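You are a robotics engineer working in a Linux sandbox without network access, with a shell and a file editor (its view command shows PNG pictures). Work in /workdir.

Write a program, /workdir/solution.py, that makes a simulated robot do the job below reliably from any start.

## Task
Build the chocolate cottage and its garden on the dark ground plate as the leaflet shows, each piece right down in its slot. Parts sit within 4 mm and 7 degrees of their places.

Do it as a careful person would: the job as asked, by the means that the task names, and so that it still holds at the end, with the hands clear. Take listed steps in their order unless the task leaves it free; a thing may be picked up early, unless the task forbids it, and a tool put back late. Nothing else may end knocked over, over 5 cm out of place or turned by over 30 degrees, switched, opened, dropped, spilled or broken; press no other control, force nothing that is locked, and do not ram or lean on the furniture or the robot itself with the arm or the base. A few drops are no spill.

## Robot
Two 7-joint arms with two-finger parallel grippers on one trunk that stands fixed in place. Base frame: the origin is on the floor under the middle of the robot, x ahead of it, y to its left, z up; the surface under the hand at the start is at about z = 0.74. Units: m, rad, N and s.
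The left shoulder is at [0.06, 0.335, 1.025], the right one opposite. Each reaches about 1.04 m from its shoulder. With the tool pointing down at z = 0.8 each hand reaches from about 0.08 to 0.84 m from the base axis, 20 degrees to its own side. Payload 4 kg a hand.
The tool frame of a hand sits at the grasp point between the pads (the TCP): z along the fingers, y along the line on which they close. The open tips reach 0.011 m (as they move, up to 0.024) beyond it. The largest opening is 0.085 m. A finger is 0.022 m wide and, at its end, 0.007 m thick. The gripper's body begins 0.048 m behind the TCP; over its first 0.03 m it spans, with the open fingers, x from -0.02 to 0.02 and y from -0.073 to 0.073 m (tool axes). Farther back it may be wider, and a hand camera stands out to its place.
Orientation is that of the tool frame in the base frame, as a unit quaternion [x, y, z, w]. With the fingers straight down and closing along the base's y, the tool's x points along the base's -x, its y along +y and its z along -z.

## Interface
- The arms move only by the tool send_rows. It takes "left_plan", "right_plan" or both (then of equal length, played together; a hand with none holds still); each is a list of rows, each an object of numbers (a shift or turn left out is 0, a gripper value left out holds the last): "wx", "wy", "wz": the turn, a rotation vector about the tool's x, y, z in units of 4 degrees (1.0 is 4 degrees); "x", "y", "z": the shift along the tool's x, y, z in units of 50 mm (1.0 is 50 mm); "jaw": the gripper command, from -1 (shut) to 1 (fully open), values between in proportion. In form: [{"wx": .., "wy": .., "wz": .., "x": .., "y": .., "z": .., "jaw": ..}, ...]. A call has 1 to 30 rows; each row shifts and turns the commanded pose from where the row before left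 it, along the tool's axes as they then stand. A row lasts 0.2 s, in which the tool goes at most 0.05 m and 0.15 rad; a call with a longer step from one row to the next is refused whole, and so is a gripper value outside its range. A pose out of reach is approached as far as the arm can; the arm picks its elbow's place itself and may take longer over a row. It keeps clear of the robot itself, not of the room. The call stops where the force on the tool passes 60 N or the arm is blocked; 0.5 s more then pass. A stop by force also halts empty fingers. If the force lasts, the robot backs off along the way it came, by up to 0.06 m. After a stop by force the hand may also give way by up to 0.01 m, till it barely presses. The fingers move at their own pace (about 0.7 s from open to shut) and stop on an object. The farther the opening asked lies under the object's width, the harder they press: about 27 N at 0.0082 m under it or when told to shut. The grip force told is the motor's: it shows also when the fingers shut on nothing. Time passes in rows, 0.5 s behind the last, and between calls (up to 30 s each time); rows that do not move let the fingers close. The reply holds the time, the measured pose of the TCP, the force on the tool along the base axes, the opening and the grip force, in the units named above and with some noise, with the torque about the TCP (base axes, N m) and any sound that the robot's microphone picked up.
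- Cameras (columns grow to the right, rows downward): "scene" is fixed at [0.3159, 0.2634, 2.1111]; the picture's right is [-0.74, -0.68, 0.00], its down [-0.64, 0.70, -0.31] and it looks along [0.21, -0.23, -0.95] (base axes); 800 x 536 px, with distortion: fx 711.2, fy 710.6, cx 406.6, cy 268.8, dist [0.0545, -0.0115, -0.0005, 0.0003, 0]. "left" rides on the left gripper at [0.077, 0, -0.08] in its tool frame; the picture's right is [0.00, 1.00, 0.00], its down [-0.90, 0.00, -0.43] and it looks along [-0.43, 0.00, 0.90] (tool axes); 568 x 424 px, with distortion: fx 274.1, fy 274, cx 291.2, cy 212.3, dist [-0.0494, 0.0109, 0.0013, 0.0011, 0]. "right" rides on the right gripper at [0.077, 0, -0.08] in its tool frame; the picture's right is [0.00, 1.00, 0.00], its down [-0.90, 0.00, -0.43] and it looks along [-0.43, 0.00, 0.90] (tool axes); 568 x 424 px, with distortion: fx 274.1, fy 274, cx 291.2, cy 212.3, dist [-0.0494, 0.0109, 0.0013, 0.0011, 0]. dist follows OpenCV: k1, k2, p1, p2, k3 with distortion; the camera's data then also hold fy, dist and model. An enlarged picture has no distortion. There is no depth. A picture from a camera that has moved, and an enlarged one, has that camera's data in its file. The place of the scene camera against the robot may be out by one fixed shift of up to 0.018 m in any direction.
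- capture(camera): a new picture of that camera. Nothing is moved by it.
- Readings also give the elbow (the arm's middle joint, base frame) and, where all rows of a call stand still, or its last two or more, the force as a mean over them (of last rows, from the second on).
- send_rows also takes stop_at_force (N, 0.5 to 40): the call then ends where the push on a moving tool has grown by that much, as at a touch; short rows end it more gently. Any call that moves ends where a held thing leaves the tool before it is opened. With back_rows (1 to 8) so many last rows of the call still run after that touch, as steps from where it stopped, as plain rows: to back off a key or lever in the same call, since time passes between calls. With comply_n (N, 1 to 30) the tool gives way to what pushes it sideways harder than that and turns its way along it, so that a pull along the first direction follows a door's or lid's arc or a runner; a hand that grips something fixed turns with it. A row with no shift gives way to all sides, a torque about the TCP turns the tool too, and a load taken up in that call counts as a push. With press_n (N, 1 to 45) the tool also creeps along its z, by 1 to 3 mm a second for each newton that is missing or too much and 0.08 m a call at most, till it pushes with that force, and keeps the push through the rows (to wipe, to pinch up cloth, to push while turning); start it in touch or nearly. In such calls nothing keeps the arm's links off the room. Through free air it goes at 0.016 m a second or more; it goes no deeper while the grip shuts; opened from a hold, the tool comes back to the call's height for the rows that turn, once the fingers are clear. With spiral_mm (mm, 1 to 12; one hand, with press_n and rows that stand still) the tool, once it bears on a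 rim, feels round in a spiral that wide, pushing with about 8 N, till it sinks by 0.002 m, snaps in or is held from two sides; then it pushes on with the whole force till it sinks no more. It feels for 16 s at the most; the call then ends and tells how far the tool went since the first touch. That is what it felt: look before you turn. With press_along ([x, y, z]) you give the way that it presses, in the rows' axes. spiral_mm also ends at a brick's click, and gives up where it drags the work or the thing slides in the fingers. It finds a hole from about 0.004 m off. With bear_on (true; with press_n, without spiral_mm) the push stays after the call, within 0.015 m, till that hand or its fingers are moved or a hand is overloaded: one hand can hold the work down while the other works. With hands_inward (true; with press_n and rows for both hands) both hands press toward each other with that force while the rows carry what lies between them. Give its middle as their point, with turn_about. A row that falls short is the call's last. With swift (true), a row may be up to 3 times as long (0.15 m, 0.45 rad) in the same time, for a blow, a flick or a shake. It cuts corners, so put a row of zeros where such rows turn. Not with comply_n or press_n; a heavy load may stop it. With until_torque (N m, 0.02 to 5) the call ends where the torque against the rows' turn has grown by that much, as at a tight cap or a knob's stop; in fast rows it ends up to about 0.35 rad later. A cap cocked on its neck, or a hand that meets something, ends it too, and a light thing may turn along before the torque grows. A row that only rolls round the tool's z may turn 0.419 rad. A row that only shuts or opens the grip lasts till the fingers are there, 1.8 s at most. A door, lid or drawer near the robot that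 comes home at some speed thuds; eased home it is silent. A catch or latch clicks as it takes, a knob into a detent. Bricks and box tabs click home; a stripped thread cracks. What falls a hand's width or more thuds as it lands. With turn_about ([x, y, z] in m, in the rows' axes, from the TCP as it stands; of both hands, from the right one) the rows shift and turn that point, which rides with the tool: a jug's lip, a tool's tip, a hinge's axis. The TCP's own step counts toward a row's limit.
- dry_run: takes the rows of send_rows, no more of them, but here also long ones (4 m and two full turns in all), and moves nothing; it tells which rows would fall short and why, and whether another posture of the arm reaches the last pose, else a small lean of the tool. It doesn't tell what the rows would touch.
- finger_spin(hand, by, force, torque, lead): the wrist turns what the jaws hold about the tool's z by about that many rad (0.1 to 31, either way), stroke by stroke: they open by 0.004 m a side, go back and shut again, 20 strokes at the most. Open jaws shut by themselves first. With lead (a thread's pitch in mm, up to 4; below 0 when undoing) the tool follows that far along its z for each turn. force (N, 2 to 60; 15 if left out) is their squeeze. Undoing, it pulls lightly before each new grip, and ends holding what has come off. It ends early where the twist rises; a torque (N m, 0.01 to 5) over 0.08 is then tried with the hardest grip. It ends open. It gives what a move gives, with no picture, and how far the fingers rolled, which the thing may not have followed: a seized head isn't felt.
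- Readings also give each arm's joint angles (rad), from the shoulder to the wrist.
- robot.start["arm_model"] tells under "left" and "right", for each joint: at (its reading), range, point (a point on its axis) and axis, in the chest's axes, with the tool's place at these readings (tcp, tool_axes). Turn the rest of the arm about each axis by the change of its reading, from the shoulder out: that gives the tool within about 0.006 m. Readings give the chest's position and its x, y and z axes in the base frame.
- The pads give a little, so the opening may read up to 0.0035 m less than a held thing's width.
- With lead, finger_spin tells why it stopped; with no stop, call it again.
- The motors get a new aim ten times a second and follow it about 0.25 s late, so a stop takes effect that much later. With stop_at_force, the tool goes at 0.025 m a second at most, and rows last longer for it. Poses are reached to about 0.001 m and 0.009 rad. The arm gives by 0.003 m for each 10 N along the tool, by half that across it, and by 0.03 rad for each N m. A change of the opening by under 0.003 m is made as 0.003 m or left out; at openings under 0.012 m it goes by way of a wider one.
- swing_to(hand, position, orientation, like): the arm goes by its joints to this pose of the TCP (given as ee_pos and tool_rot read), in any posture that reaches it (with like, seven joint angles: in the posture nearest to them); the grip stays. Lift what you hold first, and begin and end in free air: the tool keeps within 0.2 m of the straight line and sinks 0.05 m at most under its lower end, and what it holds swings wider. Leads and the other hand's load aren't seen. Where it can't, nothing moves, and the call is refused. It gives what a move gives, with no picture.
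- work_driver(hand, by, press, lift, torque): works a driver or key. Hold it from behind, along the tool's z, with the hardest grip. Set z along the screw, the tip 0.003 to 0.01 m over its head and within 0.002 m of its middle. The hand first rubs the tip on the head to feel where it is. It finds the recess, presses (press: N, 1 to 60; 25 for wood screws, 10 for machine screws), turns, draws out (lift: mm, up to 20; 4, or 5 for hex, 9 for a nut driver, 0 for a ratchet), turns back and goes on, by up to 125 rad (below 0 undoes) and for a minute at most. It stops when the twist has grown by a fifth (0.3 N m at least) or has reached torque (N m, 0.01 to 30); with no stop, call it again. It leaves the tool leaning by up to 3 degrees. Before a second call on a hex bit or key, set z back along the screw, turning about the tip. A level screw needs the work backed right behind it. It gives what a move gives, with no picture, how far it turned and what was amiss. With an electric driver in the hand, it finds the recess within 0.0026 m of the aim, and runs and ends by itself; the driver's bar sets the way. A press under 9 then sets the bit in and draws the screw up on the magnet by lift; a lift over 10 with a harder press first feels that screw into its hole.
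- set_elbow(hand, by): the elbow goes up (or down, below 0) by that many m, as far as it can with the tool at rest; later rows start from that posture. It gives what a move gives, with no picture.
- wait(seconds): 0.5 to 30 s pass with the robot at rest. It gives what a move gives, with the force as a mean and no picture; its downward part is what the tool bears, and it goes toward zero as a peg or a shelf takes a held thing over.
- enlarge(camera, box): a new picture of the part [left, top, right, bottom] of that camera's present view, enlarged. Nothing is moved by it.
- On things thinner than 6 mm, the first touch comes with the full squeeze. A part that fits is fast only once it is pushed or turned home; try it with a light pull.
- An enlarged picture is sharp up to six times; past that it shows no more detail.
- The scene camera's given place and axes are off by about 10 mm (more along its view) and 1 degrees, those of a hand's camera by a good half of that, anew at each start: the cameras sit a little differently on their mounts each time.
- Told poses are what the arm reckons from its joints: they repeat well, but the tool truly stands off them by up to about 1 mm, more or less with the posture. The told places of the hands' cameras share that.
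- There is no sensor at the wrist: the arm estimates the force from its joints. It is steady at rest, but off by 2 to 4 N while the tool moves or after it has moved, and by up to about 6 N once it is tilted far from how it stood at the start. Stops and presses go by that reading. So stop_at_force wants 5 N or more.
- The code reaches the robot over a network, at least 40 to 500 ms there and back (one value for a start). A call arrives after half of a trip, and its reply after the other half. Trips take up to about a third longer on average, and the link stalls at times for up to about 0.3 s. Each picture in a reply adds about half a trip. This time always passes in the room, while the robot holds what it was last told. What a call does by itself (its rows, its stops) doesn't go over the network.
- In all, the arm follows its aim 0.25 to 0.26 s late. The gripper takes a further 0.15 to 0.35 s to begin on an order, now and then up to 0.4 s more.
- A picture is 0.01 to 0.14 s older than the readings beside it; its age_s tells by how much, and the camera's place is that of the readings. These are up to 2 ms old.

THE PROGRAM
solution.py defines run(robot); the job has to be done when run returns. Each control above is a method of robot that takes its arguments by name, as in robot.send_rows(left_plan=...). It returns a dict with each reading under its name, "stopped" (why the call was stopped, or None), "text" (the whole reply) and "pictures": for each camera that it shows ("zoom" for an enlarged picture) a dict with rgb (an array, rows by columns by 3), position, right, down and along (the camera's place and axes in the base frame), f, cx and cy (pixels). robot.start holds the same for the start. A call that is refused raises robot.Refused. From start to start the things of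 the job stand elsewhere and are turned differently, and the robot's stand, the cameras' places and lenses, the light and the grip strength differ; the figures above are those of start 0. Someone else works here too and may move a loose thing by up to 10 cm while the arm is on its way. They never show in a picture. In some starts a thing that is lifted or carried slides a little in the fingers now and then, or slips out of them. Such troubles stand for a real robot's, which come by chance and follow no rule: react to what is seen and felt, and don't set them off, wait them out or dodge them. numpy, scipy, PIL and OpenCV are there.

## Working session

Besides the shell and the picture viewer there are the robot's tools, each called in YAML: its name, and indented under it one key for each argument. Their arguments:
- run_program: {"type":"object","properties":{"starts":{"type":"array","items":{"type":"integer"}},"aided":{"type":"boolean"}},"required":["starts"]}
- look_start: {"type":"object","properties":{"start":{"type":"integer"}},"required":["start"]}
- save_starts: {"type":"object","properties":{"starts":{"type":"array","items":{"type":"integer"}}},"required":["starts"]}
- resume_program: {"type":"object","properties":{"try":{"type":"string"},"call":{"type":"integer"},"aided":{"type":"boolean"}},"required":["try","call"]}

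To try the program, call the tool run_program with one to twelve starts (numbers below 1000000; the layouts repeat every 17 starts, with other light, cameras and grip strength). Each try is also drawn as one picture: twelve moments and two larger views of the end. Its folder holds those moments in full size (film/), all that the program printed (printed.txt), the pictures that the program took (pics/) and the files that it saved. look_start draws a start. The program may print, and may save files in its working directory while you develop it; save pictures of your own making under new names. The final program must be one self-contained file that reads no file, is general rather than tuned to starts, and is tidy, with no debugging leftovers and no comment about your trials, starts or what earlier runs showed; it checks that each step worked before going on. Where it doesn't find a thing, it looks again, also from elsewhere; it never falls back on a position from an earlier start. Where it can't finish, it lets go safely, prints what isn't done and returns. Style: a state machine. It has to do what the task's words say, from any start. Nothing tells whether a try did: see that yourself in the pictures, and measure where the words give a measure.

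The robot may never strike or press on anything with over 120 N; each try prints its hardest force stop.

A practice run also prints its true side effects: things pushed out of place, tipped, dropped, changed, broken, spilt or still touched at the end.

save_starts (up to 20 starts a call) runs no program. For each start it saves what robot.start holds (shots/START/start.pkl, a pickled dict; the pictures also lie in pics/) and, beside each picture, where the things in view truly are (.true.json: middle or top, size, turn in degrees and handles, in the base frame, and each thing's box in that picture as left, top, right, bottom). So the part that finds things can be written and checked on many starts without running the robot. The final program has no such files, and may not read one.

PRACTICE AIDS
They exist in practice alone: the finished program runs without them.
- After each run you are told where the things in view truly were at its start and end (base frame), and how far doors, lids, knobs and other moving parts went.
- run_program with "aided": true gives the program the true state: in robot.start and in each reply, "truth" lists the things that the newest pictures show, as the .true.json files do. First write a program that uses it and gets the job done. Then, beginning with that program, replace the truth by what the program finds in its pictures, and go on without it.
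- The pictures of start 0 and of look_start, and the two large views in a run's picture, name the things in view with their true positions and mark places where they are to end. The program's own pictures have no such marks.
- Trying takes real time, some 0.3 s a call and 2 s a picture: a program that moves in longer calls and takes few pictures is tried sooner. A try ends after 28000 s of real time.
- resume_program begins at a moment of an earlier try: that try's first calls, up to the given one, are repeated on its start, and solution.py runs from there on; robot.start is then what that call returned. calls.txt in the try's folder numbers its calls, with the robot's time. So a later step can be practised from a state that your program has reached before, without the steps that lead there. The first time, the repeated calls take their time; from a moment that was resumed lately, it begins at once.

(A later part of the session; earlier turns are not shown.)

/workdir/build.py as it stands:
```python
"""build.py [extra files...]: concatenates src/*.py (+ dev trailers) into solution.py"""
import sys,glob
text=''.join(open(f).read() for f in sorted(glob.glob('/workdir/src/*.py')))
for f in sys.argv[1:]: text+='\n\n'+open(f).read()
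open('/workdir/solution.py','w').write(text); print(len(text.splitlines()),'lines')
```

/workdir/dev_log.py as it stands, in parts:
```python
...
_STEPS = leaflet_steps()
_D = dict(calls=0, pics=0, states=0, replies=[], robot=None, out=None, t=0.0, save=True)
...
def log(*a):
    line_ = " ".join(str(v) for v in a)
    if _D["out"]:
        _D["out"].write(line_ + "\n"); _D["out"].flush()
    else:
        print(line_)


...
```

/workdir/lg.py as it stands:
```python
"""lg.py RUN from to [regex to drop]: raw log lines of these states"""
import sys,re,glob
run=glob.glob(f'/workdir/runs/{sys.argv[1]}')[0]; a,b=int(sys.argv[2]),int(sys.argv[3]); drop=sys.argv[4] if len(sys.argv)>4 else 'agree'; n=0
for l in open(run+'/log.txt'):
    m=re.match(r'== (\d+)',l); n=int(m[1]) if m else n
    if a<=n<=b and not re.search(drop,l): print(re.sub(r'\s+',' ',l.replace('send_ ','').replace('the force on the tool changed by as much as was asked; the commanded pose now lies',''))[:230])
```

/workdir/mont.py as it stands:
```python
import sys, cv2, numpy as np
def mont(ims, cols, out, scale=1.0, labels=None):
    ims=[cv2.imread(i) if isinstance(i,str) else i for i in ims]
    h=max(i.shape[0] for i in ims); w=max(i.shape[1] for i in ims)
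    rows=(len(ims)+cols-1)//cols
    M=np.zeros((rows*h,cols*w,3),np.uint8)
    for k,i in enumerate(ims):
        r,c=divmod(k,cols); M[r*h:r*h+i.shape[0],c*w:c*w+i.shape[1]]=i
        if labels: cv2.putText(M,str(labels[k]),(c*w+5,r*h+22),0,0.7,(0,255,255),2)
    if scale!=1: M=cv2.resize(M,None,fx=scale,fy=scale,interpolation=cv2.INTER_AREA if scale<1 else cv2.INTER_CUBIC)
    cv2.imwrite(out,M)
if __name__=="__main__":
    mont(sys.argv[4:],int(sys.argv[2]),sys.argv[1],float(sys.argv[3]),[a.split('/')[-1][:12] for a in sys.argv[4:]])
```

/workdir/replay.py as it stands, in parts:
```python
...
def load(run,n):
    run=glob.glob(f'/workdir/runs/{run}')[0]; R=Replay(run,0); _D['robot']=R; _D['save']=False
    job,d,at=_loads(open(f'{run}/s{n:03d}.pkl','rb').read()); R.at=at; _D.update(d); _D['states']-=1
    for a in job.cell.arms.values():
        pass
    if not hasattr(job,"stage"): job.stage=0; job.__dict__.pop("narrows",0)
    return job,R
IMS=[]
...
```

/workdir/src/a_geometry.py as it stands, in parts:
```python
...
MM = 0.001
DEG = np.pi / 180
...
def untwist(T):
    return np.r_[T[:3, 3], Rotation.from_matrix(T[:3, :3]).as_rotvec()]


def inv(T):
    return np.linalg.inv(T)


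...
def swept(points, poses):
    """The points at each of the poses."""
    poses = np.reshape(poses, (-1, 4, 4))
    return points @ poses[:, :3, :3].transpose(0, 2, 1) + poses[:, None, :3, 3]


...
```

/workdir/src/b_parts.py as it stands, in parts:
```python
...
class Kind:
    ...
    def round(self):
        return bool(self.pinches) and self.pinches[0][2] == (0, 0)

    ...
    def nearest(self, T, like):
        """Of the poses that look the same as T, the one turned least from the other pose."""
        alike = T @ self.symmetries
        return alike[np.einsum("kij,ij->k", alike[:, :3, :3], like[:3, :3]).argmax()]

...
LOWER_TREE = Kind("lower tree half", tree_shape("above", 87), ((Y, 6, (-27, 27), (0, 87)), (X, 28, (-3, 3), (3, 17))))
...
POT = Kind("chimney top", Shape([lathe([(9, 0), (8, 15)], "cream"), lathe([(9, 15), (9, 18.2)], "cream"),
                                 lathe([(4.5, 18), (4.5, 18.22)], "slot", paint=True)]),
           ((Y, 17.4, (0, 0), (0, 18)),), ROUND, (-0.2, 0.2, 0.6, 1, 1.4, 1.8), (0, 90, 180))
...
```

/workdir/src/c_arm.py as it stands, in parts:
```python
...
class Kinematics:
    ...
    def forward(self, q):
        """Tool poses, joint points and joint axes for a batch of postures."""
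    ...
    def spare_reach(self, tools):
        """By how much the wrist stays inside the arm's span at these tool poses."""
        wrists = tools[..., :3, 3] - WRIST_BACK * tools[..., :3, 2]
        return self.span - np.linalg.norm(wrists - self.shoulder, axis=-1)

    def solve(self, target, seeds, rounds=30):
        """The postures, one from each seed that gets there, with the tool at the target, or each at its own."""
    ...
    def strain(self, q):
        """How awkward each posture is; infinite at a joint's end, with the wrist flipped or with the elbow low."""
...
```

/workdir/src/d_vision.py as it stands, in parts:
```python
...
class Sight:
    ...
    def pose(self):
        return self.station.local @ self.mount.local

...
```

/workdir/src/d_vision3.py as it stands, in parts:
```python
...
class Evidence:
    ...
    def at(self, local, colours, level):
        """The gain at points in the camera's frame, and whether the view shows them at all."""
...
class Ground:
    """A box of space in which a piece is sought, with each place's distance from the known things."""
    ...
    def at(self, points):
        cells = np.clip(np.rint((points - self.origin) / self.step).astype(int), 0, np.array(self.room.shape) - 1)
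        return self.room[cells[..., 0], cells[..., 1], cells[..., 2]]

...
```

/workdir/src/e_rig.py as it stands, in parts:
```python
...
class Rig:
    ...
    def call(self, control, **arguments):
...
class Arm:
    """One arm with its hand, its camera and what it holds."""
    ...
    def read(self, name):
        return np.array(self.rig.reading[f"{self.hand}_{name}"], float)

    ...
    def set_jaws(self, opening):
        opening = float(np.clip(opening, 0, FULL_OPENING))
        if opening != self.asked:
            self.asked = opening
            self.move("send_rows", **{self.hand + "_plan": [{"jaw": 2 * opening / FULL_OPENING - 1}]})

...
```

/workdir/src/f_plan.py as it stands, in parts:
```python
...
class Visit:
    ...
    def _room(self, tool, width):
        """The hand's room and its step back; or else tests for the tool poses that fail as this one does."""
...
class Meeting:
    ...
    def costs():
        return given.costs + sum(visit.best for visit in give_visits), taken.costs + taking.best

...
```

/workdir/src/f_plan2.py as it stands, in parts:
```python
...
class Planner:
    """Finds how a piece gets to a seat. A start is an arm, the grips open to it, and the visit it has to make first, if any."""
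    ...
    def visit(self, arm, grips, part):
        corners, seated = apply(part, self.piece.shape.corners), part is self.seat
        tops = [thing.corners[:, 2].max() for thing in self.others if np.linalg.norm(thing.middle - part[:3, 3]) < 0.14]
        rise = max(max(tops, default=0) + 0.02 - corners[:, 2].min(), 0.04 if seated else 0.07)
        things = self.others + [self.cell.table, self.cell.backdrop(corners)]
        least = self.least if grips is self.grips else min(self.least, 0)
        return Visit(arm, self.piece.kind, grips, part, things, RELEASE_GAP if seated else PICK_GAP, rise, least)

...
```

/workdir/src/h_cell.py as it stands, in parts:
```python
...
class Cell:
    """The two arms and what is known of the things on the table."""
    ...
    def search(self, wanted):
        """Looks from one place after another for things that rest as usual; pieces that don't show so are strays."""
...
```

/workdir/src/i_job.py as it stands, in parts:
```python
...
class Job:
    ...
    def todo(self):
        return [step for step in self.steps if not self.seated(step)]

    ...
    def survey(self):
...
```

```bash
cd /workdir; head -5 runs/023_start41/calls.txt | cut -c1-250; grep -m5 -n jaw runs/023_start41/calls.txt | cut -c1-250; grep -n -A22 "def gauge_jaws" old/src_020/*.py | cut -d- -f3- | cut -c1-200; grep -n -A25 "def holds" old/src_020/e_rig.py
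```

```text
1 2.5 s swing_to
2 2.9 s capture
3 3.7 s enlarge
4 6.7 s swing_to
5 7.1 s capture
old/src_020/e_rig.py:160:    def gauge_jaws(self):
        """Shuts the empty jaws to learn their strength."""
        self.set_jaws(0)
        self.firm_squeeze = FULL_SQUEEZE * FIRM_GRIP / max(self.pressure(), FIRM_GRIP)
        self.set_jaws(FULL_OPENING)

    def holds(self, kind):
        return self.pressure() > FAINT_GRIP if kind.soft else self.opening > self.asked + 0.6 * MM

    def grip(self, piece, way):
        for count, squeeze in enumerate(piece.kind.squeezes or [self.firm_squeeze]):
            if count:
                self.set_jaws(way.width + 2 * RELEASE_GAP)
            self.set_jaws(way.width - squeeze * MM)
            if piece.kind.soft and self.pressure() > GENTLE_GRIP:
                break
        if not self.holds(piece.kind) or self.opening > way.width + 2.5 * MM:
            found = self.opening
            self.set_jaws(way.width + 2 * PICK_GAP)
            raise Setback(f"the jaws closed to {found / MM:.1f} mm on the {piece.kind.name}")
        piece.put(self.station.pose @ inv(way.grip), self.station)
        self.load, self.width, self.slips = piece, way.width, SLIPS[1:]
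        self.note_grip()
166:    def holds(self, kind):
167-        return self.pressure() > FAINT_GRIP if kind.soft else self.opening > self.asked + 0.6 * MM
168-
169-    def grip(self, piece, way):
170-        for count, squeeze in enumerate(piece.kind.squeezes or [self.firm_squeeze]):
171-            if count:
172-                self.set_jaws(way.width + 2 * RELEASE_GAP)
173-            self.set_jaws(way.width - squeeze * MM)
174-            if piece.kind.soft and self.pressure() > GENTLE_GRIP:
175-                break
176-        if not self.holds(piece.kind) or self.opening > way.width + 2.5 * MM:
177-            found = self.opening
178-            self.set_jaws(way.width + 2 * PICK_GAP)
179-            raise Setback(f"the jaws closed to {found / MM:.1f} mm on the {piece.kind.name}")
180-        piece.put(self.station.pose @ inv(way.grip), self.station)
181-        self.load, self.width, self.slips = piece, way.width, SLIPS[1:]
182-        self.note_grip()
183-
184-    def note_grip(self):
185-        """Takes the load's present place as the one from which it may slide, and turn about the pads."""
186-        self.load.free(np.zeros(6), inv(self.load.local) @ pad_middle(self.width))
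187-
188-    def let_go(self, gap_):
189-        self.load = None
190-        self.set_jaws(self.width + 2 * gap_)
191-
```

```bash
cd /workdir; cat > /tmp/t40.py <<'E'
import pickle,sys,glob,re
import numpy as np
for run in sorted(glob.glob('/workdir/runs/'+sys.argv[1])):
    R=[(c,r) for c,r in pickle.load(open(run+'/replies.pkl','rb')) if not isinstance(r,str)]
    print('#',run[-7:]); out=[]; sq={'left':4,'right':4}; i=0
    while i<len(R)-3:
        c,r=R[i]
        if c=='send_rows' and all(R[i+k][0]=='wait' for k in (1,2,3)):
            prev=[x for cc,x in R[:i] if 'left_opening' in x][-1]
            h=max(('left','right'),key=lambda h:prev[h+'_opening']-r[h+'_opening'])
            F=[R[i+k][1][h+'_gripper_force'] for k in (1,2,3)]; o=r[h+'_opening']*1000
            if prev[h+'_opening']-r[h+'_opening']>0.002 and np.mean(F)>5:
                out.append(f"{h[0]}{o:.1f}[{sq[h]:.1f}]={np.mean(F):.0f}")
                if abs(np.mean(F)-17)>=4: sq[h]=float(np.clip(sq[h]*17/np.mean(F),2.5,9))
            i+=3
        i+=1
    print(' '.join(out))
E
python3 /tmp/t40.py '023_start4*'
```

```text
# start41
l8.2[4.0]=34 l8.2[2.5]=33 l8.2[2.5]=32 l8.2[2.5]=34 l8.2[2.5]=33 l8.2[2.5]=33 l8.2[2.5]=34 l8.2[2.5]=34 l8.2[2.5]=32 l8.2[2.5]=33 l8.2[2.5]=33 l8.2[2.5]=32 r19.7[4.0]=25 r20.1[2.8]=16 l25.5[2.5]=8 l25.5[5.3]=25 l25.5[3.6]=16 r57.1[2.8]=16 r57.1[2.8]=15 l57.1[3.6]=21 r13.3[2.8]=13 r12.9[3.7]=15 r4.8[3.7]=40 r4.4[2.5]=40 r4.4[2.5]=40 r4.8[2.5]=40 r27.2[2.5]=6 r24.5[7.5]=21 r24.8[6.0]=15 l4.4[3.6]=40 l4.4[2.5]=40 l4.4[2.5]=40 r24.8[6.0]=14 l6.1[2.5]=35 l4.8[2.5]=39 l4.4[2.5]=40
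# start42
l8.1[4.0]=30 l8.1[2.5]=28 l8.1[2.5]=28 l8.1[2.5]=28 l8.1[2.5]=28 l8.1[2.5]=27 l8.1[2.5]=10 l8.1[4.3]=16 l8.1[4.3]=29 l8.1[2.5]=6 l8.1[6.8]=37 l19.5[3.1]=14 l25.5[3.1]=10 l25.5[5.1]=17 r57.2[4.0]=14 r57.7[4.0]=14 l57.2[5.1]=18 r12.7[4.0]=13 r12.7[5.4]=19 r4.4[5.4]=34 r4.4[2.7]=34 r4.4[2.5]=34 r5.7[2.5]=9 r4.4[4.5]=33 r3.9[2.5]=33
# start43
l8.2[4.0]=18 l8.2[4.0]=18 l8.2[4.0]=17 l8.2[4.0]=18 l19.5[4.0]=13 l19.5[5.3]=17 l26.1[5.3]=13 r57.7[4.0]=13 r57.3[5.2]=14 r57.3[5.2]=14 l57.3[5.3]=14 r13.3[5.2]=13 r5.1[5.2]=21 r5.1[4.2]=21 r5.1[3.4]=21 l3.9[5.3]=19 r5.5[2.7]=22 r5.5[2.5]=21 r5.5[2.5]=22 r45.6[2.5]=6 r45.2[6.6]=22 r45.6[5.2]=13 r5.9[5.2]=22 r5.9[4.0]=21 r5.9[3.2]=22 r5.9[2.5]=22 r5.9[2.5]=22 r5.9[2.5]=22
# start44
l7.9[4.0]=19 l7.9[4.0]=9 l7.9[7.5]=24 l7.9[5.3]=12 l7.9[7.4]=24 l7.9[5.4]=13 l7.9[7.3]=24 l7.9[5.3]=19 l20.2[5.3]=12 l20.2[7.5]=19 l25.6[7.5]=14 r57.6[4.0]=10 r57.6[7.1]=14 r57.6[7.1]=15 l57.2[7.5]=14
# start45
l8.0[4.0]=9 l8.0[7.8]=20 r8.0[4.0]=16 l75.2[7.8]=15 l8.0[7.8]=20 l8.0[7.8]=20 l19.8[7.8]=20 l25.5[7.8]=17 r57.8[4.0]=9 r57.4[7.2]=17 r57.4[7.2]=18 l57.4[7.8]=19 r12.9[7.2]=14 r5.7[7.2]=19 r5.7[7.2]=19 r45.6[7.2]=16 r6.1[7.2]=19 r6.1[7.2]=18
# start46
l8.0[4.0]=12 l8.0[5.6]=22 l8.0[4.4]=21 l75.2[4.4]=13 l75.2[6.0]=15 l8.0[6.0]=22 l8.0[4.6]=20 l8.0[4.6]=22 l8.0[3.5]=21 l8.0[2.8]=20 l20.0[2.8]=10 l20.0[4.5]=15 l26.0[4.5]=12 l25.5[6.2]=16 r57.5[4.0]=13 r57.5[5.3]=15 r57.3[5.3]=15 l57.3[6.2]=16 r12.9[5.3]=15 r12.9[5.3]=14 r5.3[5.3]=24 r5.3[3.7]=25 r5.3[2.5]=25 r5.3[2.5]=25 r5.3[2.5]=25 r5.3[2.5]=25 r45.5[2.5]=7 r45.5[5.8]=15 r6.0[5.8]=26 r6.0[3.8]=26 r6.0[2.5]=25 r6.0[2.5]=26 r6.0[2.5]=25 r6.0[2.5]=26
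# start47
r8.1[4.0]=31 r8.1[2.5]=28 r8.1[2.5]=28 l75.1[4.0]=19 l8.1[4.0]=29 l8.1[2.5]=29 l8.1[2.5]=28 l8.1[2.5]=30 l8.1[2.5]=29 l8.1[2.5]=29 r20.0[2.5]=14 l25.5[2.5]=13 l25.5[3.3]=14 r57.2[2.5]=16 r57.7[2.5]=13 l57.2[3.3]=17 r13.3[2.5]=9 r12.7[4.6]=19 r3.9[4.6]=35 r3.9[2.5]=34 r3.9[2.5]=35 r4.4[2.5]=34 r3.9[2.5]=34 r3.9[2.5]=34 r3.9[2.5]=34
# start48
l8.1[4.0]=17 l8.1[4.0]=18 l8.1[4.0]=18 l62.4[4.0]=12 l62.4[5.5]=14 r8.1[4.0]=18 l8.1[5.5]=19 l19.6[5.5]=23 l20.0[4.1]=14 l26.0[4.1]=12 l25.6[5.7]=19 r57.6[4.0]=15 r57.2[4.0]=15 r57.6[4.0]=13 r57.2[5.4]=19 r57.2[5.4]=19 r13.3[5.4]=14 r13.3[5.4]=14 r5.2[5.4]=21 r5.2[4.3]=22 r5.2[3.3]=22 r5.2[2.6]=21 r5.2[2.5]=21 r45.6[2.5]=6 r45.2[6.5]=22 r45.6[5.1]=13 r6.0[5.1]=22 r6.0[4.0]=21 r6.0[3.2]=22 r6.0[2.5]=22 r6.0[2.5]=21 r6.0[2.5]=22
```

```bash
cd /workdir; cat > /tmp/t41.py <<'E'
import pickle,sys,glob,re
import numpy as np
for run in sorted(glob.glob('/workdir/runs/01[678]_start*')+glob.glob('/workdir/runs/020_start*')):
    d={}
    for l in open(run+'/log.txt'):
        m=re.search(r'send_ (\w) n1 jaw .* open (\S+) (\S+)',l)
        if m and float(m[3])>5: d.setdefault(round(float(m[2])/3) if float(m[2])>1 else -1,[]).append((float(m[2]),float(m[3])))
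    print(run[-11:],' '.join('%.0f:%.0f'%tuple(np.median(v,axis=0)) for k,v in sorted(d.items())))
E
python3 /tmp/t41.py
```

```text
/016_start0 6:26 8:27 13:13 20:23 26:26 57:23
/016_start2 8:20 20:17 26:16 57:17
/016_start3 5:24 8:26 13:12 20:23 26:26 57:21
/016_start5 6:34 8:36 13:19 20:31 26:34 45:34 54:29 57:29
/016_start6 5:25 8:28 13:14 20:23 26:23 57:23 62:27
/016_start7 8:45 20:36 26:44 54:24 57:40
/016_start8 5:30 8:33 13:16 20:27 26:32 55:27 57:27
/016_start9 4:18 5:20 8:21 13:9 20:17 26:18 57:17
017_start10 8:21 62:21
017_start11 8:23 62:22 75:22
017_start12 8:36 62:34 75:35
017_start13 8:32 75:30
018_start25 6:22 8:24 13:15 20:21 26:24 45:24 57:20
018_start26 4:18 6:19 8:20 13:10 20:18 26:18 46:20 58:18
018_start27 6:21 8:23 13:11 20:18 26:18 45:22 57:19
018_start28 7:42 8:42 20:33 26:41 53:31 57:37 75:41
018_start29 6:34 8:36 13:22 20:28 26:35 45:35 54:31 57:29 75:34
018_start30 4:35 6:36 8:38 13:20 20:33 26:37 45:37 55:31 57:31 75:36
018_start31 4:40 6:41 8:43 13:23 20:34 26:42 45:41 57:42
018_start32 6:21 8:23 13:13 20:18 26:23 45:22 57:18
020_start33 0:21 5:25 8:27 12:27 20:26 26:26 57:26 75:26
020_start34 0:21 8:26 20:26 26:19 57:20
020_start35 0:29 8:19 13:16 20:19 26:16 57:17
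020_start36 0:19 8:24 20:24 26:23 57:23
020_start37 0:15 8:21 20:16 26:16 57:18
020_start38 0:14 6:19 8:20 13:14 20:15 26:18 57:19
020_start39 0:29 7:29 8:31 20:23 26:22 57:22
020_start40 0:28 8:28 19:34 26:21 57:29
```

```bash
cd /workdir; ls runs/023_start41 | grep -v pkl; grep -il broken runs/*/*.txt | head; for r in 018_start28 018_start29 018_start30 018_start31 016_start5 016_start7; do echo "# $r"; grep -E "PLAN.*MEET" runs/$r/log.txt | cut -c1-110; done; grep -iE "sound|heard|crack" runs/023_start41/log.txt | cut -c1-220 | tail
```

```text
calls.txt
film
film.png
log.txt
pics
printed.txt
solution.py
# 018_start28
    PLAN 4.0 left w8 tilt 30 back 0 rise 131 -> right w8 tilt 60 back 0 rise 40 MEET [710. -32. 822.] cpu 9.7
    PLAN 9.4 right w57 tilt 45 back 0 rise 70 -> left w57 tilt 42 back 0 rise 72 MEET [724.  75. 836.] cpu 1.9
# 018_start29
    PLAN 8.9 right w57 tilt 60 back 0 rise 70 -> left w57 tilt 42 back 35 rise 72 MEET [710.  89. 857.] cpu 4.
# 018_start30
    PLAN 9.3 right w57 tilt 45 back 0 rise 70 -> left w57 tilt 42 back 0 rise 72 MEET [665.  75. 831.] cpu 2.1
# 018_start31
# 016_start5
# 016_start7
```

```bash
cd /workdir; python3 lg.py 023_start44 79 86 xxx | cut -c1-200; grep -A12 "== 1 SURVEY" runs/023_start44/log.txt | head -3; grep -E "^    (chimney top|toadstool hat|house rack|ground plate)" runs/023_start44/log.txt
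```

```text
== 79 CHOOSE [chimney top] call 430 t 724 cpu 99 
 PLAN 2.7 left w17 tilt 45 back 0 rise 70 -> left w17 tilt 45 back 0 rise 40 cpu 6.5 
== 80 LOCATE [chimney top] call 430 t 724 cpu 105 
 431 l n3 [601.2 -5.8 978.2] F [ 1. -6. -1.] open 85.0 0.0 t 734 
 432 swing l n0 [882.6 206.2 943.9] F [ 0. -5. -0.] open 85.0 0.1 t 743 dq 0.04 
 433 l n3 [931.9 197.6 870.2] F [ 1. -5. -1.] open 85.0 0.1 t 745 
 agree chimney top 1.00 n68 pic136 
 AT chimney top [969.8 187.1 749.4] yaw -0.9 tilt 0.0 
== 81 PICK [chimney top] call 434 t 745 cpu 105 
 435 l n1 jaw [931.8 197.9 870.6] F [ 2. -5. -1.] open 29.2 0.2 t 746 
 436 l n2 [961.2 189. 838. ] F [-0. -6. -1.] open 29.2 0.1 t 748 
 437 l n8 [961.3 190.2 809.1] F [ 0. -6. 1.] open 29.2 0.0 t 750 
 agree chimney top 0.00 n61 pic137 
 SETBACK the chimney top is no longer where it was 
== 82 RECOVER [chimney top] call 438 t 750 cpu 105 
 439 l n4 [961.3 190.6 829. ] F [ 1. -4. -2.] open 29.2 0.1 t 752 
 440 l n1 [961.6 189.8 837.9] F [-0. -6. -0.] open 29.2 0.1 t 752 
== 83 CHOOSE [chimney top] call 440 t 752 cpu 105 
== 84 SURVEY [chimney top] call 440 t 752 cpu 105 
 441 l n1 jaw [961.8 190. 839.1] F [ 0. -6. 1.] open 85.3 0.0 t 754 
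 442 l n2 [961.7 190.9 895.2] F [ 1. -5. -1.] open 85.3 0.1 t 756 
 443 swing l n0 [835.1 206.7 955.3] F [ 2. -3. -1.] open 85.3 0.0 t 764 dq 0.10 
 agree chimney top 0.40 n62 pic139 
 agree chimney top 0.43 n46 pic140 
 447 swing l n0 [ 399.7 400. 1019.6] F [ 0. -1. -0.] open 85.3 0.1 t 770 dq 0.08 
 448 swing r n0 [827.9 66.3 947.1] F [-2. -3. -1.] open 85.3 0.0 t 773 dq 0.01 
 agree chimney top 1.00 n64 pic142 
 ground plate [670. -73. 748.8] yaw -92.9 tilt 0.0 
 house rack [644.1 242.8 746.3] yaw -83.3 tilt 0.0 
 garden rack [ 613.4 -351.8 746.3] yaw -96.8 tilt 0.0 
 wafer roll [ 900.1 -462.1 745.8] yaw 119.5 tilt 90.0 
 toadstool hat [877.8 216.1 749.9] yaw -0.5 tilt 0.0 
 chimney top [1047.9 212.6 749.4] yaw -0.4 tilt 0.0 
 level 0.7402675201559922 [ 0.95 2.94 -2.64 -0.19 -0.08 0.05] [-2.47 0.07 -2.67 -0.01 -0.18 -0.28] 
== 85 CHOOSE [chimney top] call 450 t 773 cpu 106 
 SETBACK no grip takes the chimney top to its place 
== 86 RECOVER [chimney top] call 450 t 773 cpu 118 
== 1 SURVEY [back gable] call 0 t 0 cpu 1
   1 swing l n0  [623.9  59.  979.1] F [ 1. -1.  1.] open 85.3 0.2 t 2  dq 0.02
      agree ground plate 0.29 n209 pic2 [-2.9  0.1  5.  -0.1 -0.  -0. ]
    ground plate [670.  -74.  748.8] yaw -93.0 tilt 0.0
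    house rack [643.1 243.2 746.3] yaw -83.1 tilt 0.0
    toadstool hat [877.8 216.1 749.9] yaw -0.5 tilt 0.0
    chimney top [970.9 186.9 749.4] yaw -0.9 tilt 0.0
    ground plate [670.  -73.  748.8] yaw -92.9 tilt 0.0
    house rack [644.1 242.8 746.3] yaw -83.3 tilt 0.0
    toadstool hat [877.8 216.1 749.9] yaw -0.5 tilt 0.0
    chimney top [1047.9  212.6  749.4] yaw -0.4 tilt 0.0
```

View /workdir/runs/023_start44/film.png

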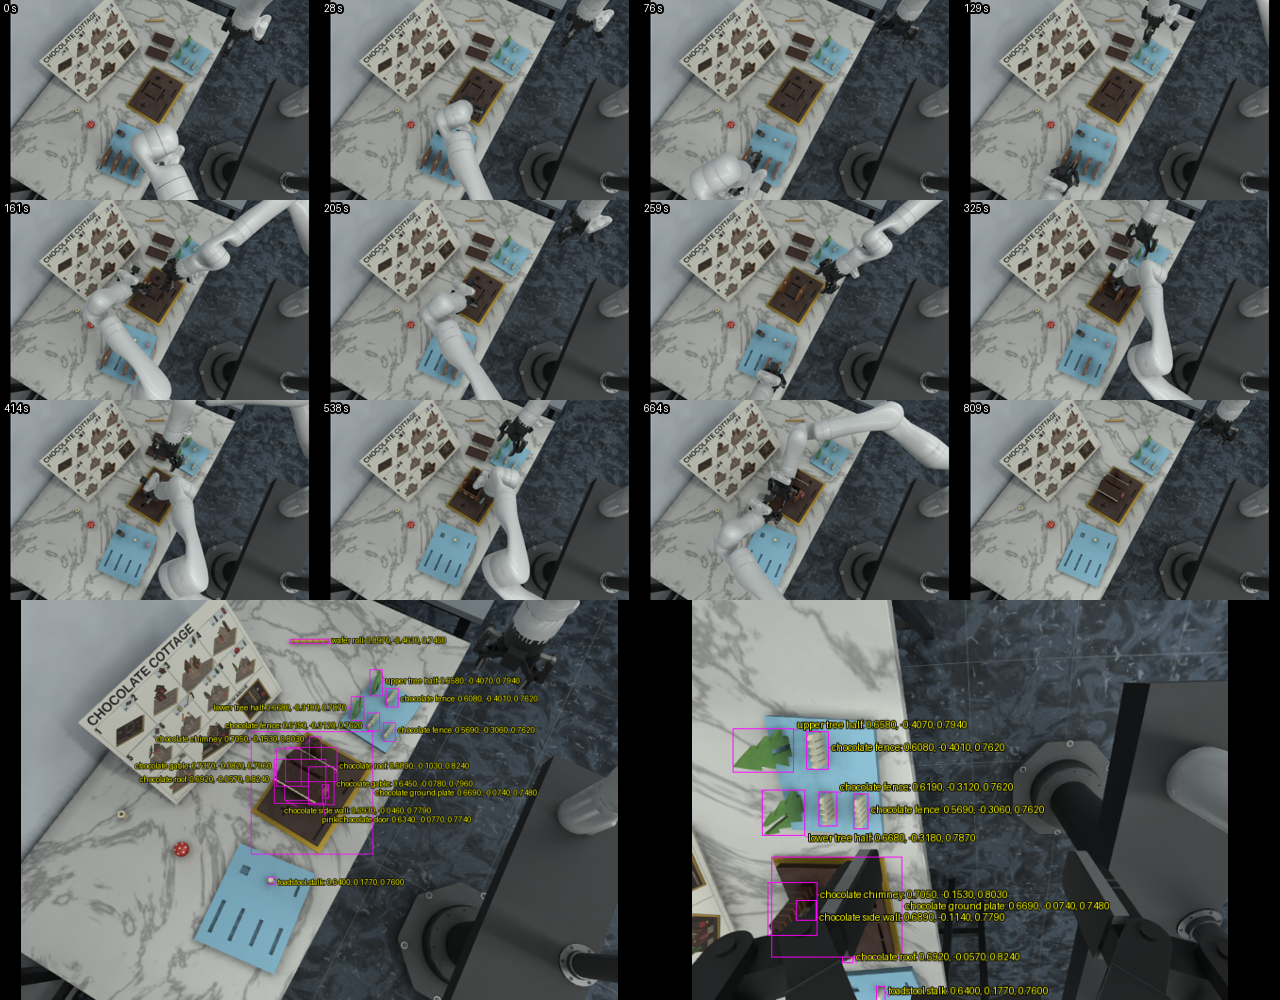

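```bash
cd /workdir; cat > /tmp/t42.py <<'E'
exec(open('/workdir/replay.py').read().split("if __name__")[0])
job,R=load('023_start44',85); cell=job.cell; piece=[t for t in cell.things if t.kind is POT][0]; arm=cell.arms['left']; M=arm.model
print(M.limits, M.span, M.shoulder)
job.step=job.todo[0]
P=Planner(cell,piece,job.seat,0.3*MM); V=P.visit(arm,P.grips,piece.pose)
ok=np.argwhere(np.isfinite(V.costs)); print(len(ok))
tools=V.tools[ok[:,0],ok[:,1]]; tilt=np.round(np.degrees(np.arccos(-tools[:,2,2])))
for t in np.unique(tilt):
    sel=np.nonzero(tilt==t)[0]; sp=M.spare_reach(tools[sel]); n=0
    for k in sel[np.argsort(-sp)][:400]:
        room,back,f=V._room(tools[k],0.0174)
        if not f:
            seeds=[(out,0.7,sw,1.3,roll,1.1,w) for out,sw in((0.3,0),(0,-0.6),(-0.3,-1.2)) for roll in(-0.6,1.2) for w in(-2,0,2)]
            q=M.solve(tools[k],seeds); q=(q+np.pi)%(2*np.pi)-np.pi
            el=M.forward(q)[1][:,3]-M.shoulder; j=np.argsort(-el[:,2])[:2]
            print(t,'spare',M.spare_reach(tools[k]),'room',room,'camz',tools[k][2,0],'gcost',P.grips.costs[ok[k,0]],q[j],el[j],M.strain(q[j])); n+=1
            if n>1: break
    print(t,len(sel),sp.max(),n)
E
OMP_NUM_THREADS=1 python3 /tmp/t42.py
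```

```text
[[-3.05  3.05]
 [-2.2   2.2 ]
 [-3.05  3.05]
 [ 0.03  2.53]
 [-3.05  3.05]
 [-2.04  2.04]
 [-3.05  3.05]] 0.7352255538757171 [0.06 0.34 1.02]
2804
60.0 spare 0.017668374194428238 room 0.0010404674078894338 camz 0.8660254080109615 gcost 2.0004335203890786 [[ 0.17  1.52  0.03  0.47  0.84  0.17 -0.94]
 [ 0.16  1.52 -0.02  0.47  0.93  0.18 -0.98]] [[ 0.42 -0.07  0.02]
 [ 0.42 -0.07  0.02]] [2.85  inf]
60.0 spare 0.017521484315873304 room 0.0013968738701798378 camz 0.8660254080109612 gcost 2.000433520389078 [[ 0.17  1.52  0.02  0.47  0.84  0.17 -0.93]
 [ 0.2   1.52  0.17  0.47  0.51  0.15 -0.74]] [[ 0.42 -0.07  0.02]
 [ 0.41 -0.08  0.02]] [inf inf]
60.0 608 0.01837928860558724 2
75.0 1852 0.03227936639320372 0
90.0 344 0.01800774401596761 0
```

```bash
cd /workdir; python3 lg.py 023_start42 133 139 'swing|send|^ [0-9]+ [lr] n' | cut -c1-160 | head -50; ls runs/023_start42/film | head -20
```

```text
== 133 CHOOSE [upper tree half] call 775 t 1224 cpu 211 
 PLAN 2.3 right w6 tilt 30 back 0 rise 70 -> right w6 tilt 30 back 0 rise 128 cpu 3.2 
== 134 LOCATE [upper tree half] call 775 t 1224 cpu 214 
 agree garden rack 1.00 n204 pic255 [-0. -0. -0. 0. -0. 0.] 
 agree upper tree half 1.00 n54 pic255 
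 AT upper tree half [ 651.6 -387.2 795.1] yaw -87.8 tilt 0.0 
== 135 PICK [upper tree half] call 780 t 1245 cpu 215 
 agree upper tree half 0.98 n49 pic256 
 SETBACK the jaws closed to 3.9 mm on the upper tree half 
== 136 RECOVER [upper tree half] call 801 t 1271 cpu 215 
== 137 CHOOSE [upper tree half] call 803 t 1274 cpu 215 
== 138 SURVEY [upper tree half] call 803 t 1274 cpu 215 
 agree upper tree half 0.50 n159 pic263 
 agree upper tree half 0.57 n182 pic263 
 agree upper tree half 0.39 n162 pic263 
 agree upper tree half 0.53 n201 pic263 
 agree upper tree half 0.54 n276 pic263 
 agree upper tree half 0.64 n177 pic270 
 agree upper tree half 0.60 n197 pic270 
 agree upper tree half 0.43 n185 pic270 
 agree upper tree half 0.47 n208 pic270 
 agree upper tree half 0.35 n142 pic270 
 agree upper tree half 0.81 n165 pic277 
 agree upper tree half 0.29 n180 pic277 
 agree upper tree half 0.26 n192 pic277 
 agree upper tree half 0.30 n180 pic277 
 agree upper tree half 0.18 n171 pic277 
 agree upper tree half 0.73 n195 pic284 
 agree upper tree half 0.61 n200 pic284 
 agree upper tree half 0.39 n147 pic284 
 agree upper tree half 0.43 n181 pic284 
 agree upper tree half 0.38 n141 pic284 
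 agree upper tree half 0.74 n208 pic287 
 agree upper tree half 0.57 n230 pic287 
 agree upper tree half 0.72 n200 pic287 
 agree upper tree half 0.46 n234 pic287 
 agree upper tree half 0.14 n196 pic287 
 agree upper tree half 0.76 n168 pic294 
 agree upper tree half 0.60 n192 pic294 
 agree upper tree half 0.72 n163 pic294 
 agree upper tree half 0.45 n191 pic294 
 agree upper tree half 0.47 n189 pic294 
 SETBACK the upper tree half is not found 
== 139 RECOVER [upper tree half] call 963 t 1890 cpu 324 
00_0s.png
01_145s.png
02_460s.png
03_1001s.png
04_1548s.png
05_2400s.png
06_3668s.png
07_4525s.png
08_5575s.png
09_6863s.png
10_8896s.png
11_10497s.png
```

```bash
cd /workdir; cat > /tmp/t43.py <<'E'
exec(open('/workdir/replay.py').read().split("if __name__")[0])
job,R=load(sys.argv[1],int(sys.argv[2])); cell=job.cell; piece=cell.missing[0]; before=piece.pose.copy()
_u=Ground.unrest
def un(self,poses):
    r=_u(self,poses)
    if len(poses)==1:
        T=poses[0]; cloud=swept(self.points,poses); print('   unrest %.1f minroom %.1f'%(r[0]/MM,self.at(cloud).min()/MM),untwist(inv(piece.kind.nearest(before,T))@T)/np.repeat([MM,DEG],3))
    return r
Ground.unrest=un; _D['hook']=hook; n=[0]
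_p=Cell.pin_down
def pd(self,piece,views):
    r=_p(self,piece,views); n[0]+=1; print('->',r)
    if n[0]==int(sys.argv[3]): raise IndexError
    return r
Cell.pin_down=pd
try: job.survey()
except (IndexError,Setback): pass
mont([i for i,_ in IMS[:3]]+[i for i,_ in IMS[30:33]],3,'/workdir/v/o0.png',1,[l for _,l in IMS[:3]+IMS[30:33]])
E
OMP_NUM_THREADS=1 python3 /tmp/t43.py 023_start42 138 3 2>&1 | cut -c1-150
```

```text
== 138 SURVEY [upper tree half] call 803 t 0 cpu 0
   804 send_ r n1 jaw [ 653.1 -412.8  873.2] F [ 1. -1.  0.] open 85.3 0.1 t 1276  
   805 send_ r n3  [ 603.3 -406.3  944.4] F [ 1. -1. -2.] open 85.3 0.1 t 1277  
   806 swing r n0  [ 524.3 -307.6  930.5] F [ 0. -1. -0.] open 85.3 0.0 t 1282  dq 0.01
   808 swing r n0  [ 650.  -394.6  986.5] F [ 0. -1.  0.] open 85.3 0.0 t 1292  dq 0.03
   810 swing r n0  [ 571.4 -514.1  930. ] F [ 1. -1. -0.] open 85.3 0.0 t 1295  dq 0.01
   812 send_ r n3  [ 524.9 -497.6  980.5] F [ 1. -1. -1.] open 85.3 0.1 t 1297  
   813 swing r n0  [ 580.7 -254.5  930.8] F [ 0. -2. -2.] open 85.3 0.1 t 1304  dq 0.07
   815 swing r n0  [ 584.  -403.4  935.7] F [ 0.  0. -0.] open 85.3 0.1 t 1319  dq 0.03
   817 send_ r n3  [ 533.9 -397.3  985.1] F [ 1. -1. -1.] open 85.3 0.0 t 1321  
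   818 swing r n0  [ 589.8 -296.3  912.6] F [ 0. -2.  0.] open 85.3 0.0 t 1332  dq 0.05
   820 swing r n0  [ 606.1 -422.1  985.6] F [-1. -1. -0.] open 85.3 0.0 t 1338  dq 0.01
   821 send_ r n3  [ 656.1 -430.7  935.6] F [ 0. -1.  0.] open 85.3 0.0 t 1339  
      agree upper tree half 0.50 n159 pic263
   unrest 7.1 minroom -3.6 [ 3.13  6.04 -4.69 27.08 -7.28 -3.91]
      agree upper tree half 0.57 n182 pic263
   unrest 10.3 minroom -5.7 [ -9.63  -5.22  -2.49 -26.82  16.6   -1.59]
      agree upper tree half 0.39 n162 pic263
   unrest 16.7 minroom -3.5 [ -18.5   -37.72   80.9  -151.06   -0.84  -24.71]
      agree upper tree half 0.53 n201 pic263
   unrest 18.6 minroom -9.8 [  7.51  34.05  77.17 153.13   6.42 -10.56]
      agree upper tree half 0.54 n276 pic263
   unrest 13.5 minroom -5.7 [  3.97  42.47  87.84 149.11 -13.43  -2.03]
-> False
   823 swing r n0  [ 479.9 -345.8  930. ] F [ 0. -2. -2.] open 85.3 0.1 t 1352  dq 0.05
   824 send_ r n2  [ 528.  -348.5  930.2] F [ 0. -2. -1.] open 85.3 0.0 t 1353  
   826 swing r n0  [ 423.3 -527.5  980.9] F [ 1. -1. -1.] open 85.3 0.0 t 1361  dq 0.04
   827 send_ r n3  [ 467.8 -550.2  929.8] F [ 1. -1. -1.] open 85.3 0.0 t 1362  
   829 swing r n0  [ 598.4 -487.4  986.7] F [ 1. -1. -2.] open 85.3 0.2 t 1367  dq 0.07
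   831 swing r n0  [ 520.4 -607.4  930.5] F [ 1. -1. -1.] open 85.3 0.0 t 1369  dq 0.07
   833 swing r n0  [ 628.9 -371.3  944.6] F [ 1. -2. -1.] open 85.3 0.1 t 1376  dq 0.08
   835 swing r n0  [ 590.9 -295.8  913. ] F [ 1. -1.  1.] open 85.3 0.1 t 1385  dq 0.07
   837 swing r n0  [ 440.2 -403.8 1023.1] F [ 0. -1. -2.] open 85.3 0.0 t 1394  dq 0.08
   838 send_ r n6  [ 549.7 -423.5  913.3] F [ 1. -1. -1.] open 85.3 0.1 t 1396  
      agree upper tree half 0.64 n177 pic270
   unrest 15.3 minroom -1.7 [ 2.01  1.9   3.08 27.03 -9.91 -1.61]
      agree upper tree half 0.60 n197 pic270
   unrest 10.3 minroom -5.7 [  9.8    6.    -0.74  27.09 -14.17   1.94]
      agree upper tree half 0.43 n185 pic270
   unrest 10.3 minroom -5.7 [-34.88  -7.22   2.03 -26.82  35.91  -5.05]
      agree upper tree half 0.47 n208 pic270
   unrest 15.9 minroom -7.8 [ -5.92  34.53  79.94 153.27   9.24   4.71]
      agree upper tree half 0.35 n142 pic270
   unrest 17.0 minroom -3.6 [ 16.05  37.09  80.37 151.82   1.7  -19.81]
-> False
   840 swing r n0  [ 416.7 -221.1 1076.9] F [ 0. -2. -0.] open 85.3 0.0 t 1411  dq 0.02
   841 send_ r n6  [ 521.4 -189.9  967.3] F [ 0. -1. -1.] open 85.3 0.1 t 1414  
   843 swing r n0  [ 592.3 -324.5  967.4] F [ 1. -1. -0.] open 85.3 0.2 t 1422  dq 0.01
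   844 send_ r n2  [ 642.8 -324.2  967. ] F [ 0. -0. -1.] open 85.3 0.0 t 1423  
   846 swing r n0  [ 520.4 -368.   930.9] F [ 1. -1. -0.] open 85.3 0.1 t 1427  dq 0.06
   848 swing l n0  [603.3 -99.2 921.1] F [-1. -2. -2.] open 85.3 0.1 t 1430  dq 0.07
   850 swing r n0  [ 641.5 -387.2  943.5] F [ 1. -1. -1.] open 85.3 0.1 t 1446  dq 0.01
   852 swing r n0  [ 627.5 -477.2  912.3] F [-0. -0. -0.] open 85.3 0.0 t 1456  dq 0.04
   854 swing r n0  [ 428.6 -367.5 1021.8] F [ 1. -1. -1.] open 85.3 0.1 t 1466  dq 0.02
   855 send_ r n6  [ 538.1 -376.7  912.4] F [ 0. -1. -1.] open 85.3 0.2 t 1468  
      agree upper tree half 0.81 n165 pic277
   unrest 10.2 minroom -1.4 [  1.26   2.03   1.41  25.73 -10.22   1.34]
      agree upper tree half 0.29 n180 pic277
   unrest 7.1 minroom -3.2 [  4.26   8.32   6.25 -19.18  -0.2   13.18]
      agree upper tree half 0.26 n192 pic277
   unrest 3.3 minroom -2.2 [-17.43   0.3   12.08 -22.98  33.35  15.23]
      agree upper tree half 0.30 n180 pic277
   unrest 15.8 minroom -4.2 [  5.18  36.23  88.08 157.09  27.62 -10.81]
      agree upper tree half 0.18 n171 pic277
   unrest 12.0 minroom -3.6 [ -11.56  -39.69   83.72 -150.7   -37.14  -14.56]
-> False
```

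View /workdir/v/o0.png

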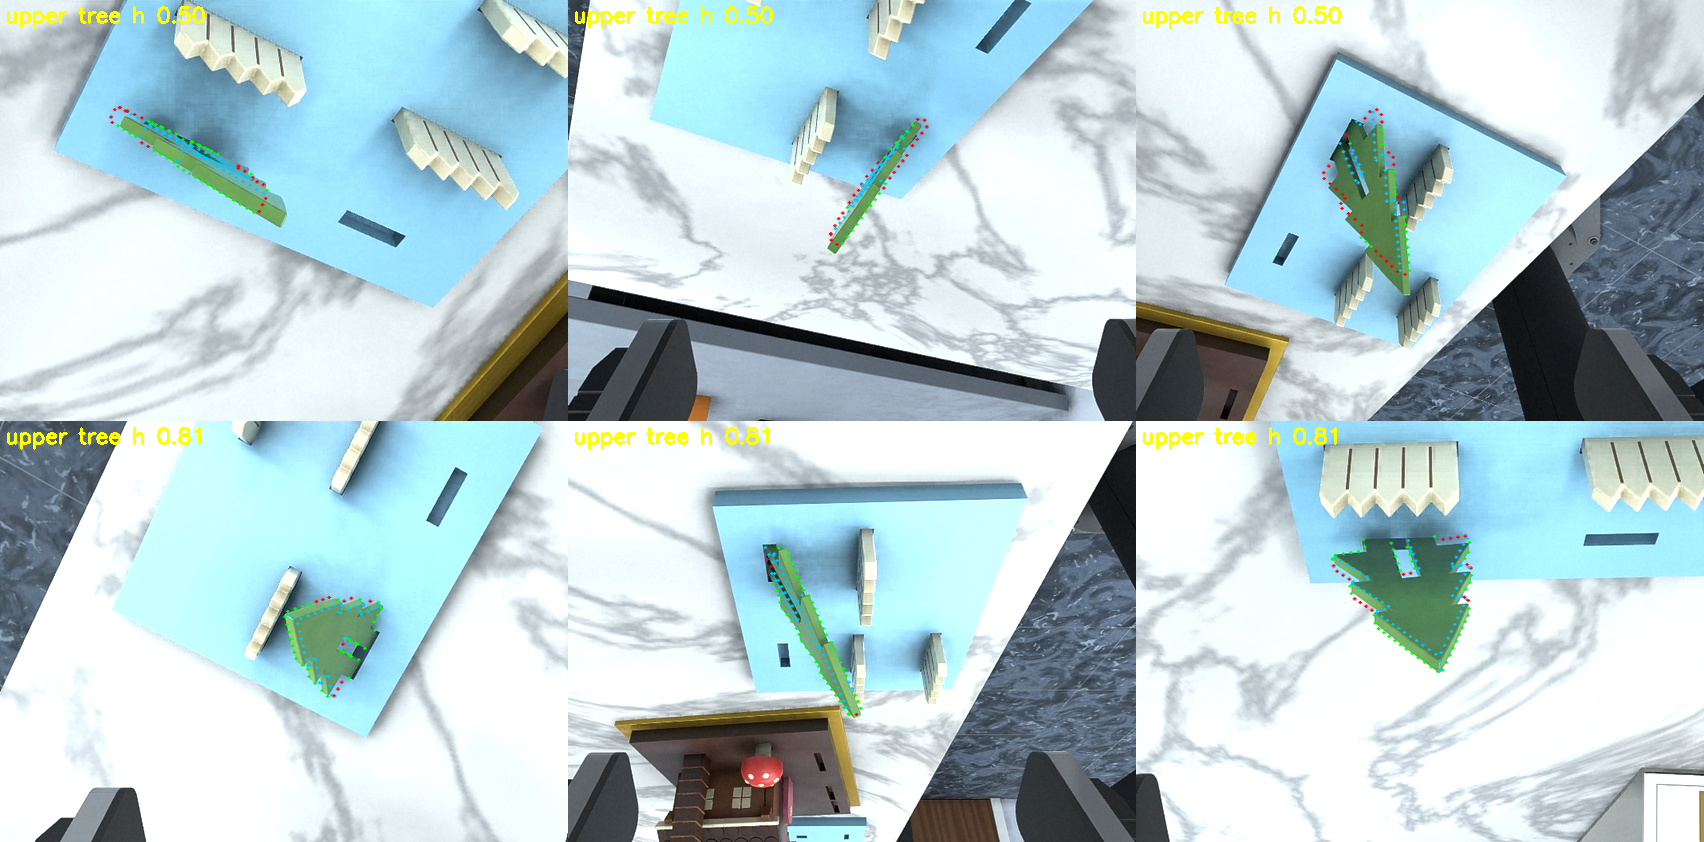

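```bash
cd /workdir; mkdir -p old/src_023; cp src/*.py old/src_023/; cat > /tmp/pinchexp.py <<'E'
_STEPS[:] = [_STEPS[0], _STEPS[11]]
def _exp_pinch(self, kind, width):
    w = width / MM
    for seq in [(1, 4, 1), (6, 2.5), (1.8,), (0.5, 3.6), (w, 2), (w, 3)] * 2:
        self.set_jaws(width + 7 * MM); out = []
        for s in seq:
            self.set_jaws(width - s * MM); f0 = self.read("gripper_force")
            f = self.rig.call("wait", seconds=0.7)[f"{self.hand}_gripper_force"]
            out.append(f"ask {w - s:.1f}: {self.opening / MM:.1f} {f0:.0f}/{f:.0f}N")
        print(kind.name[:5], " | ".join(out))
    self.set_jaws(width + 7 * MM); self.set_jaws(width - 5 * MM)
    if kind is LOWER_TREE: _D["job"].tries = 99
Arm.pinch = _exp_pinch
STOP_AT = lambda job: job.tries > 5
E
python3 build.py dev_log.py /tmp/pinchexp.py
```

```text
2751 lines
```

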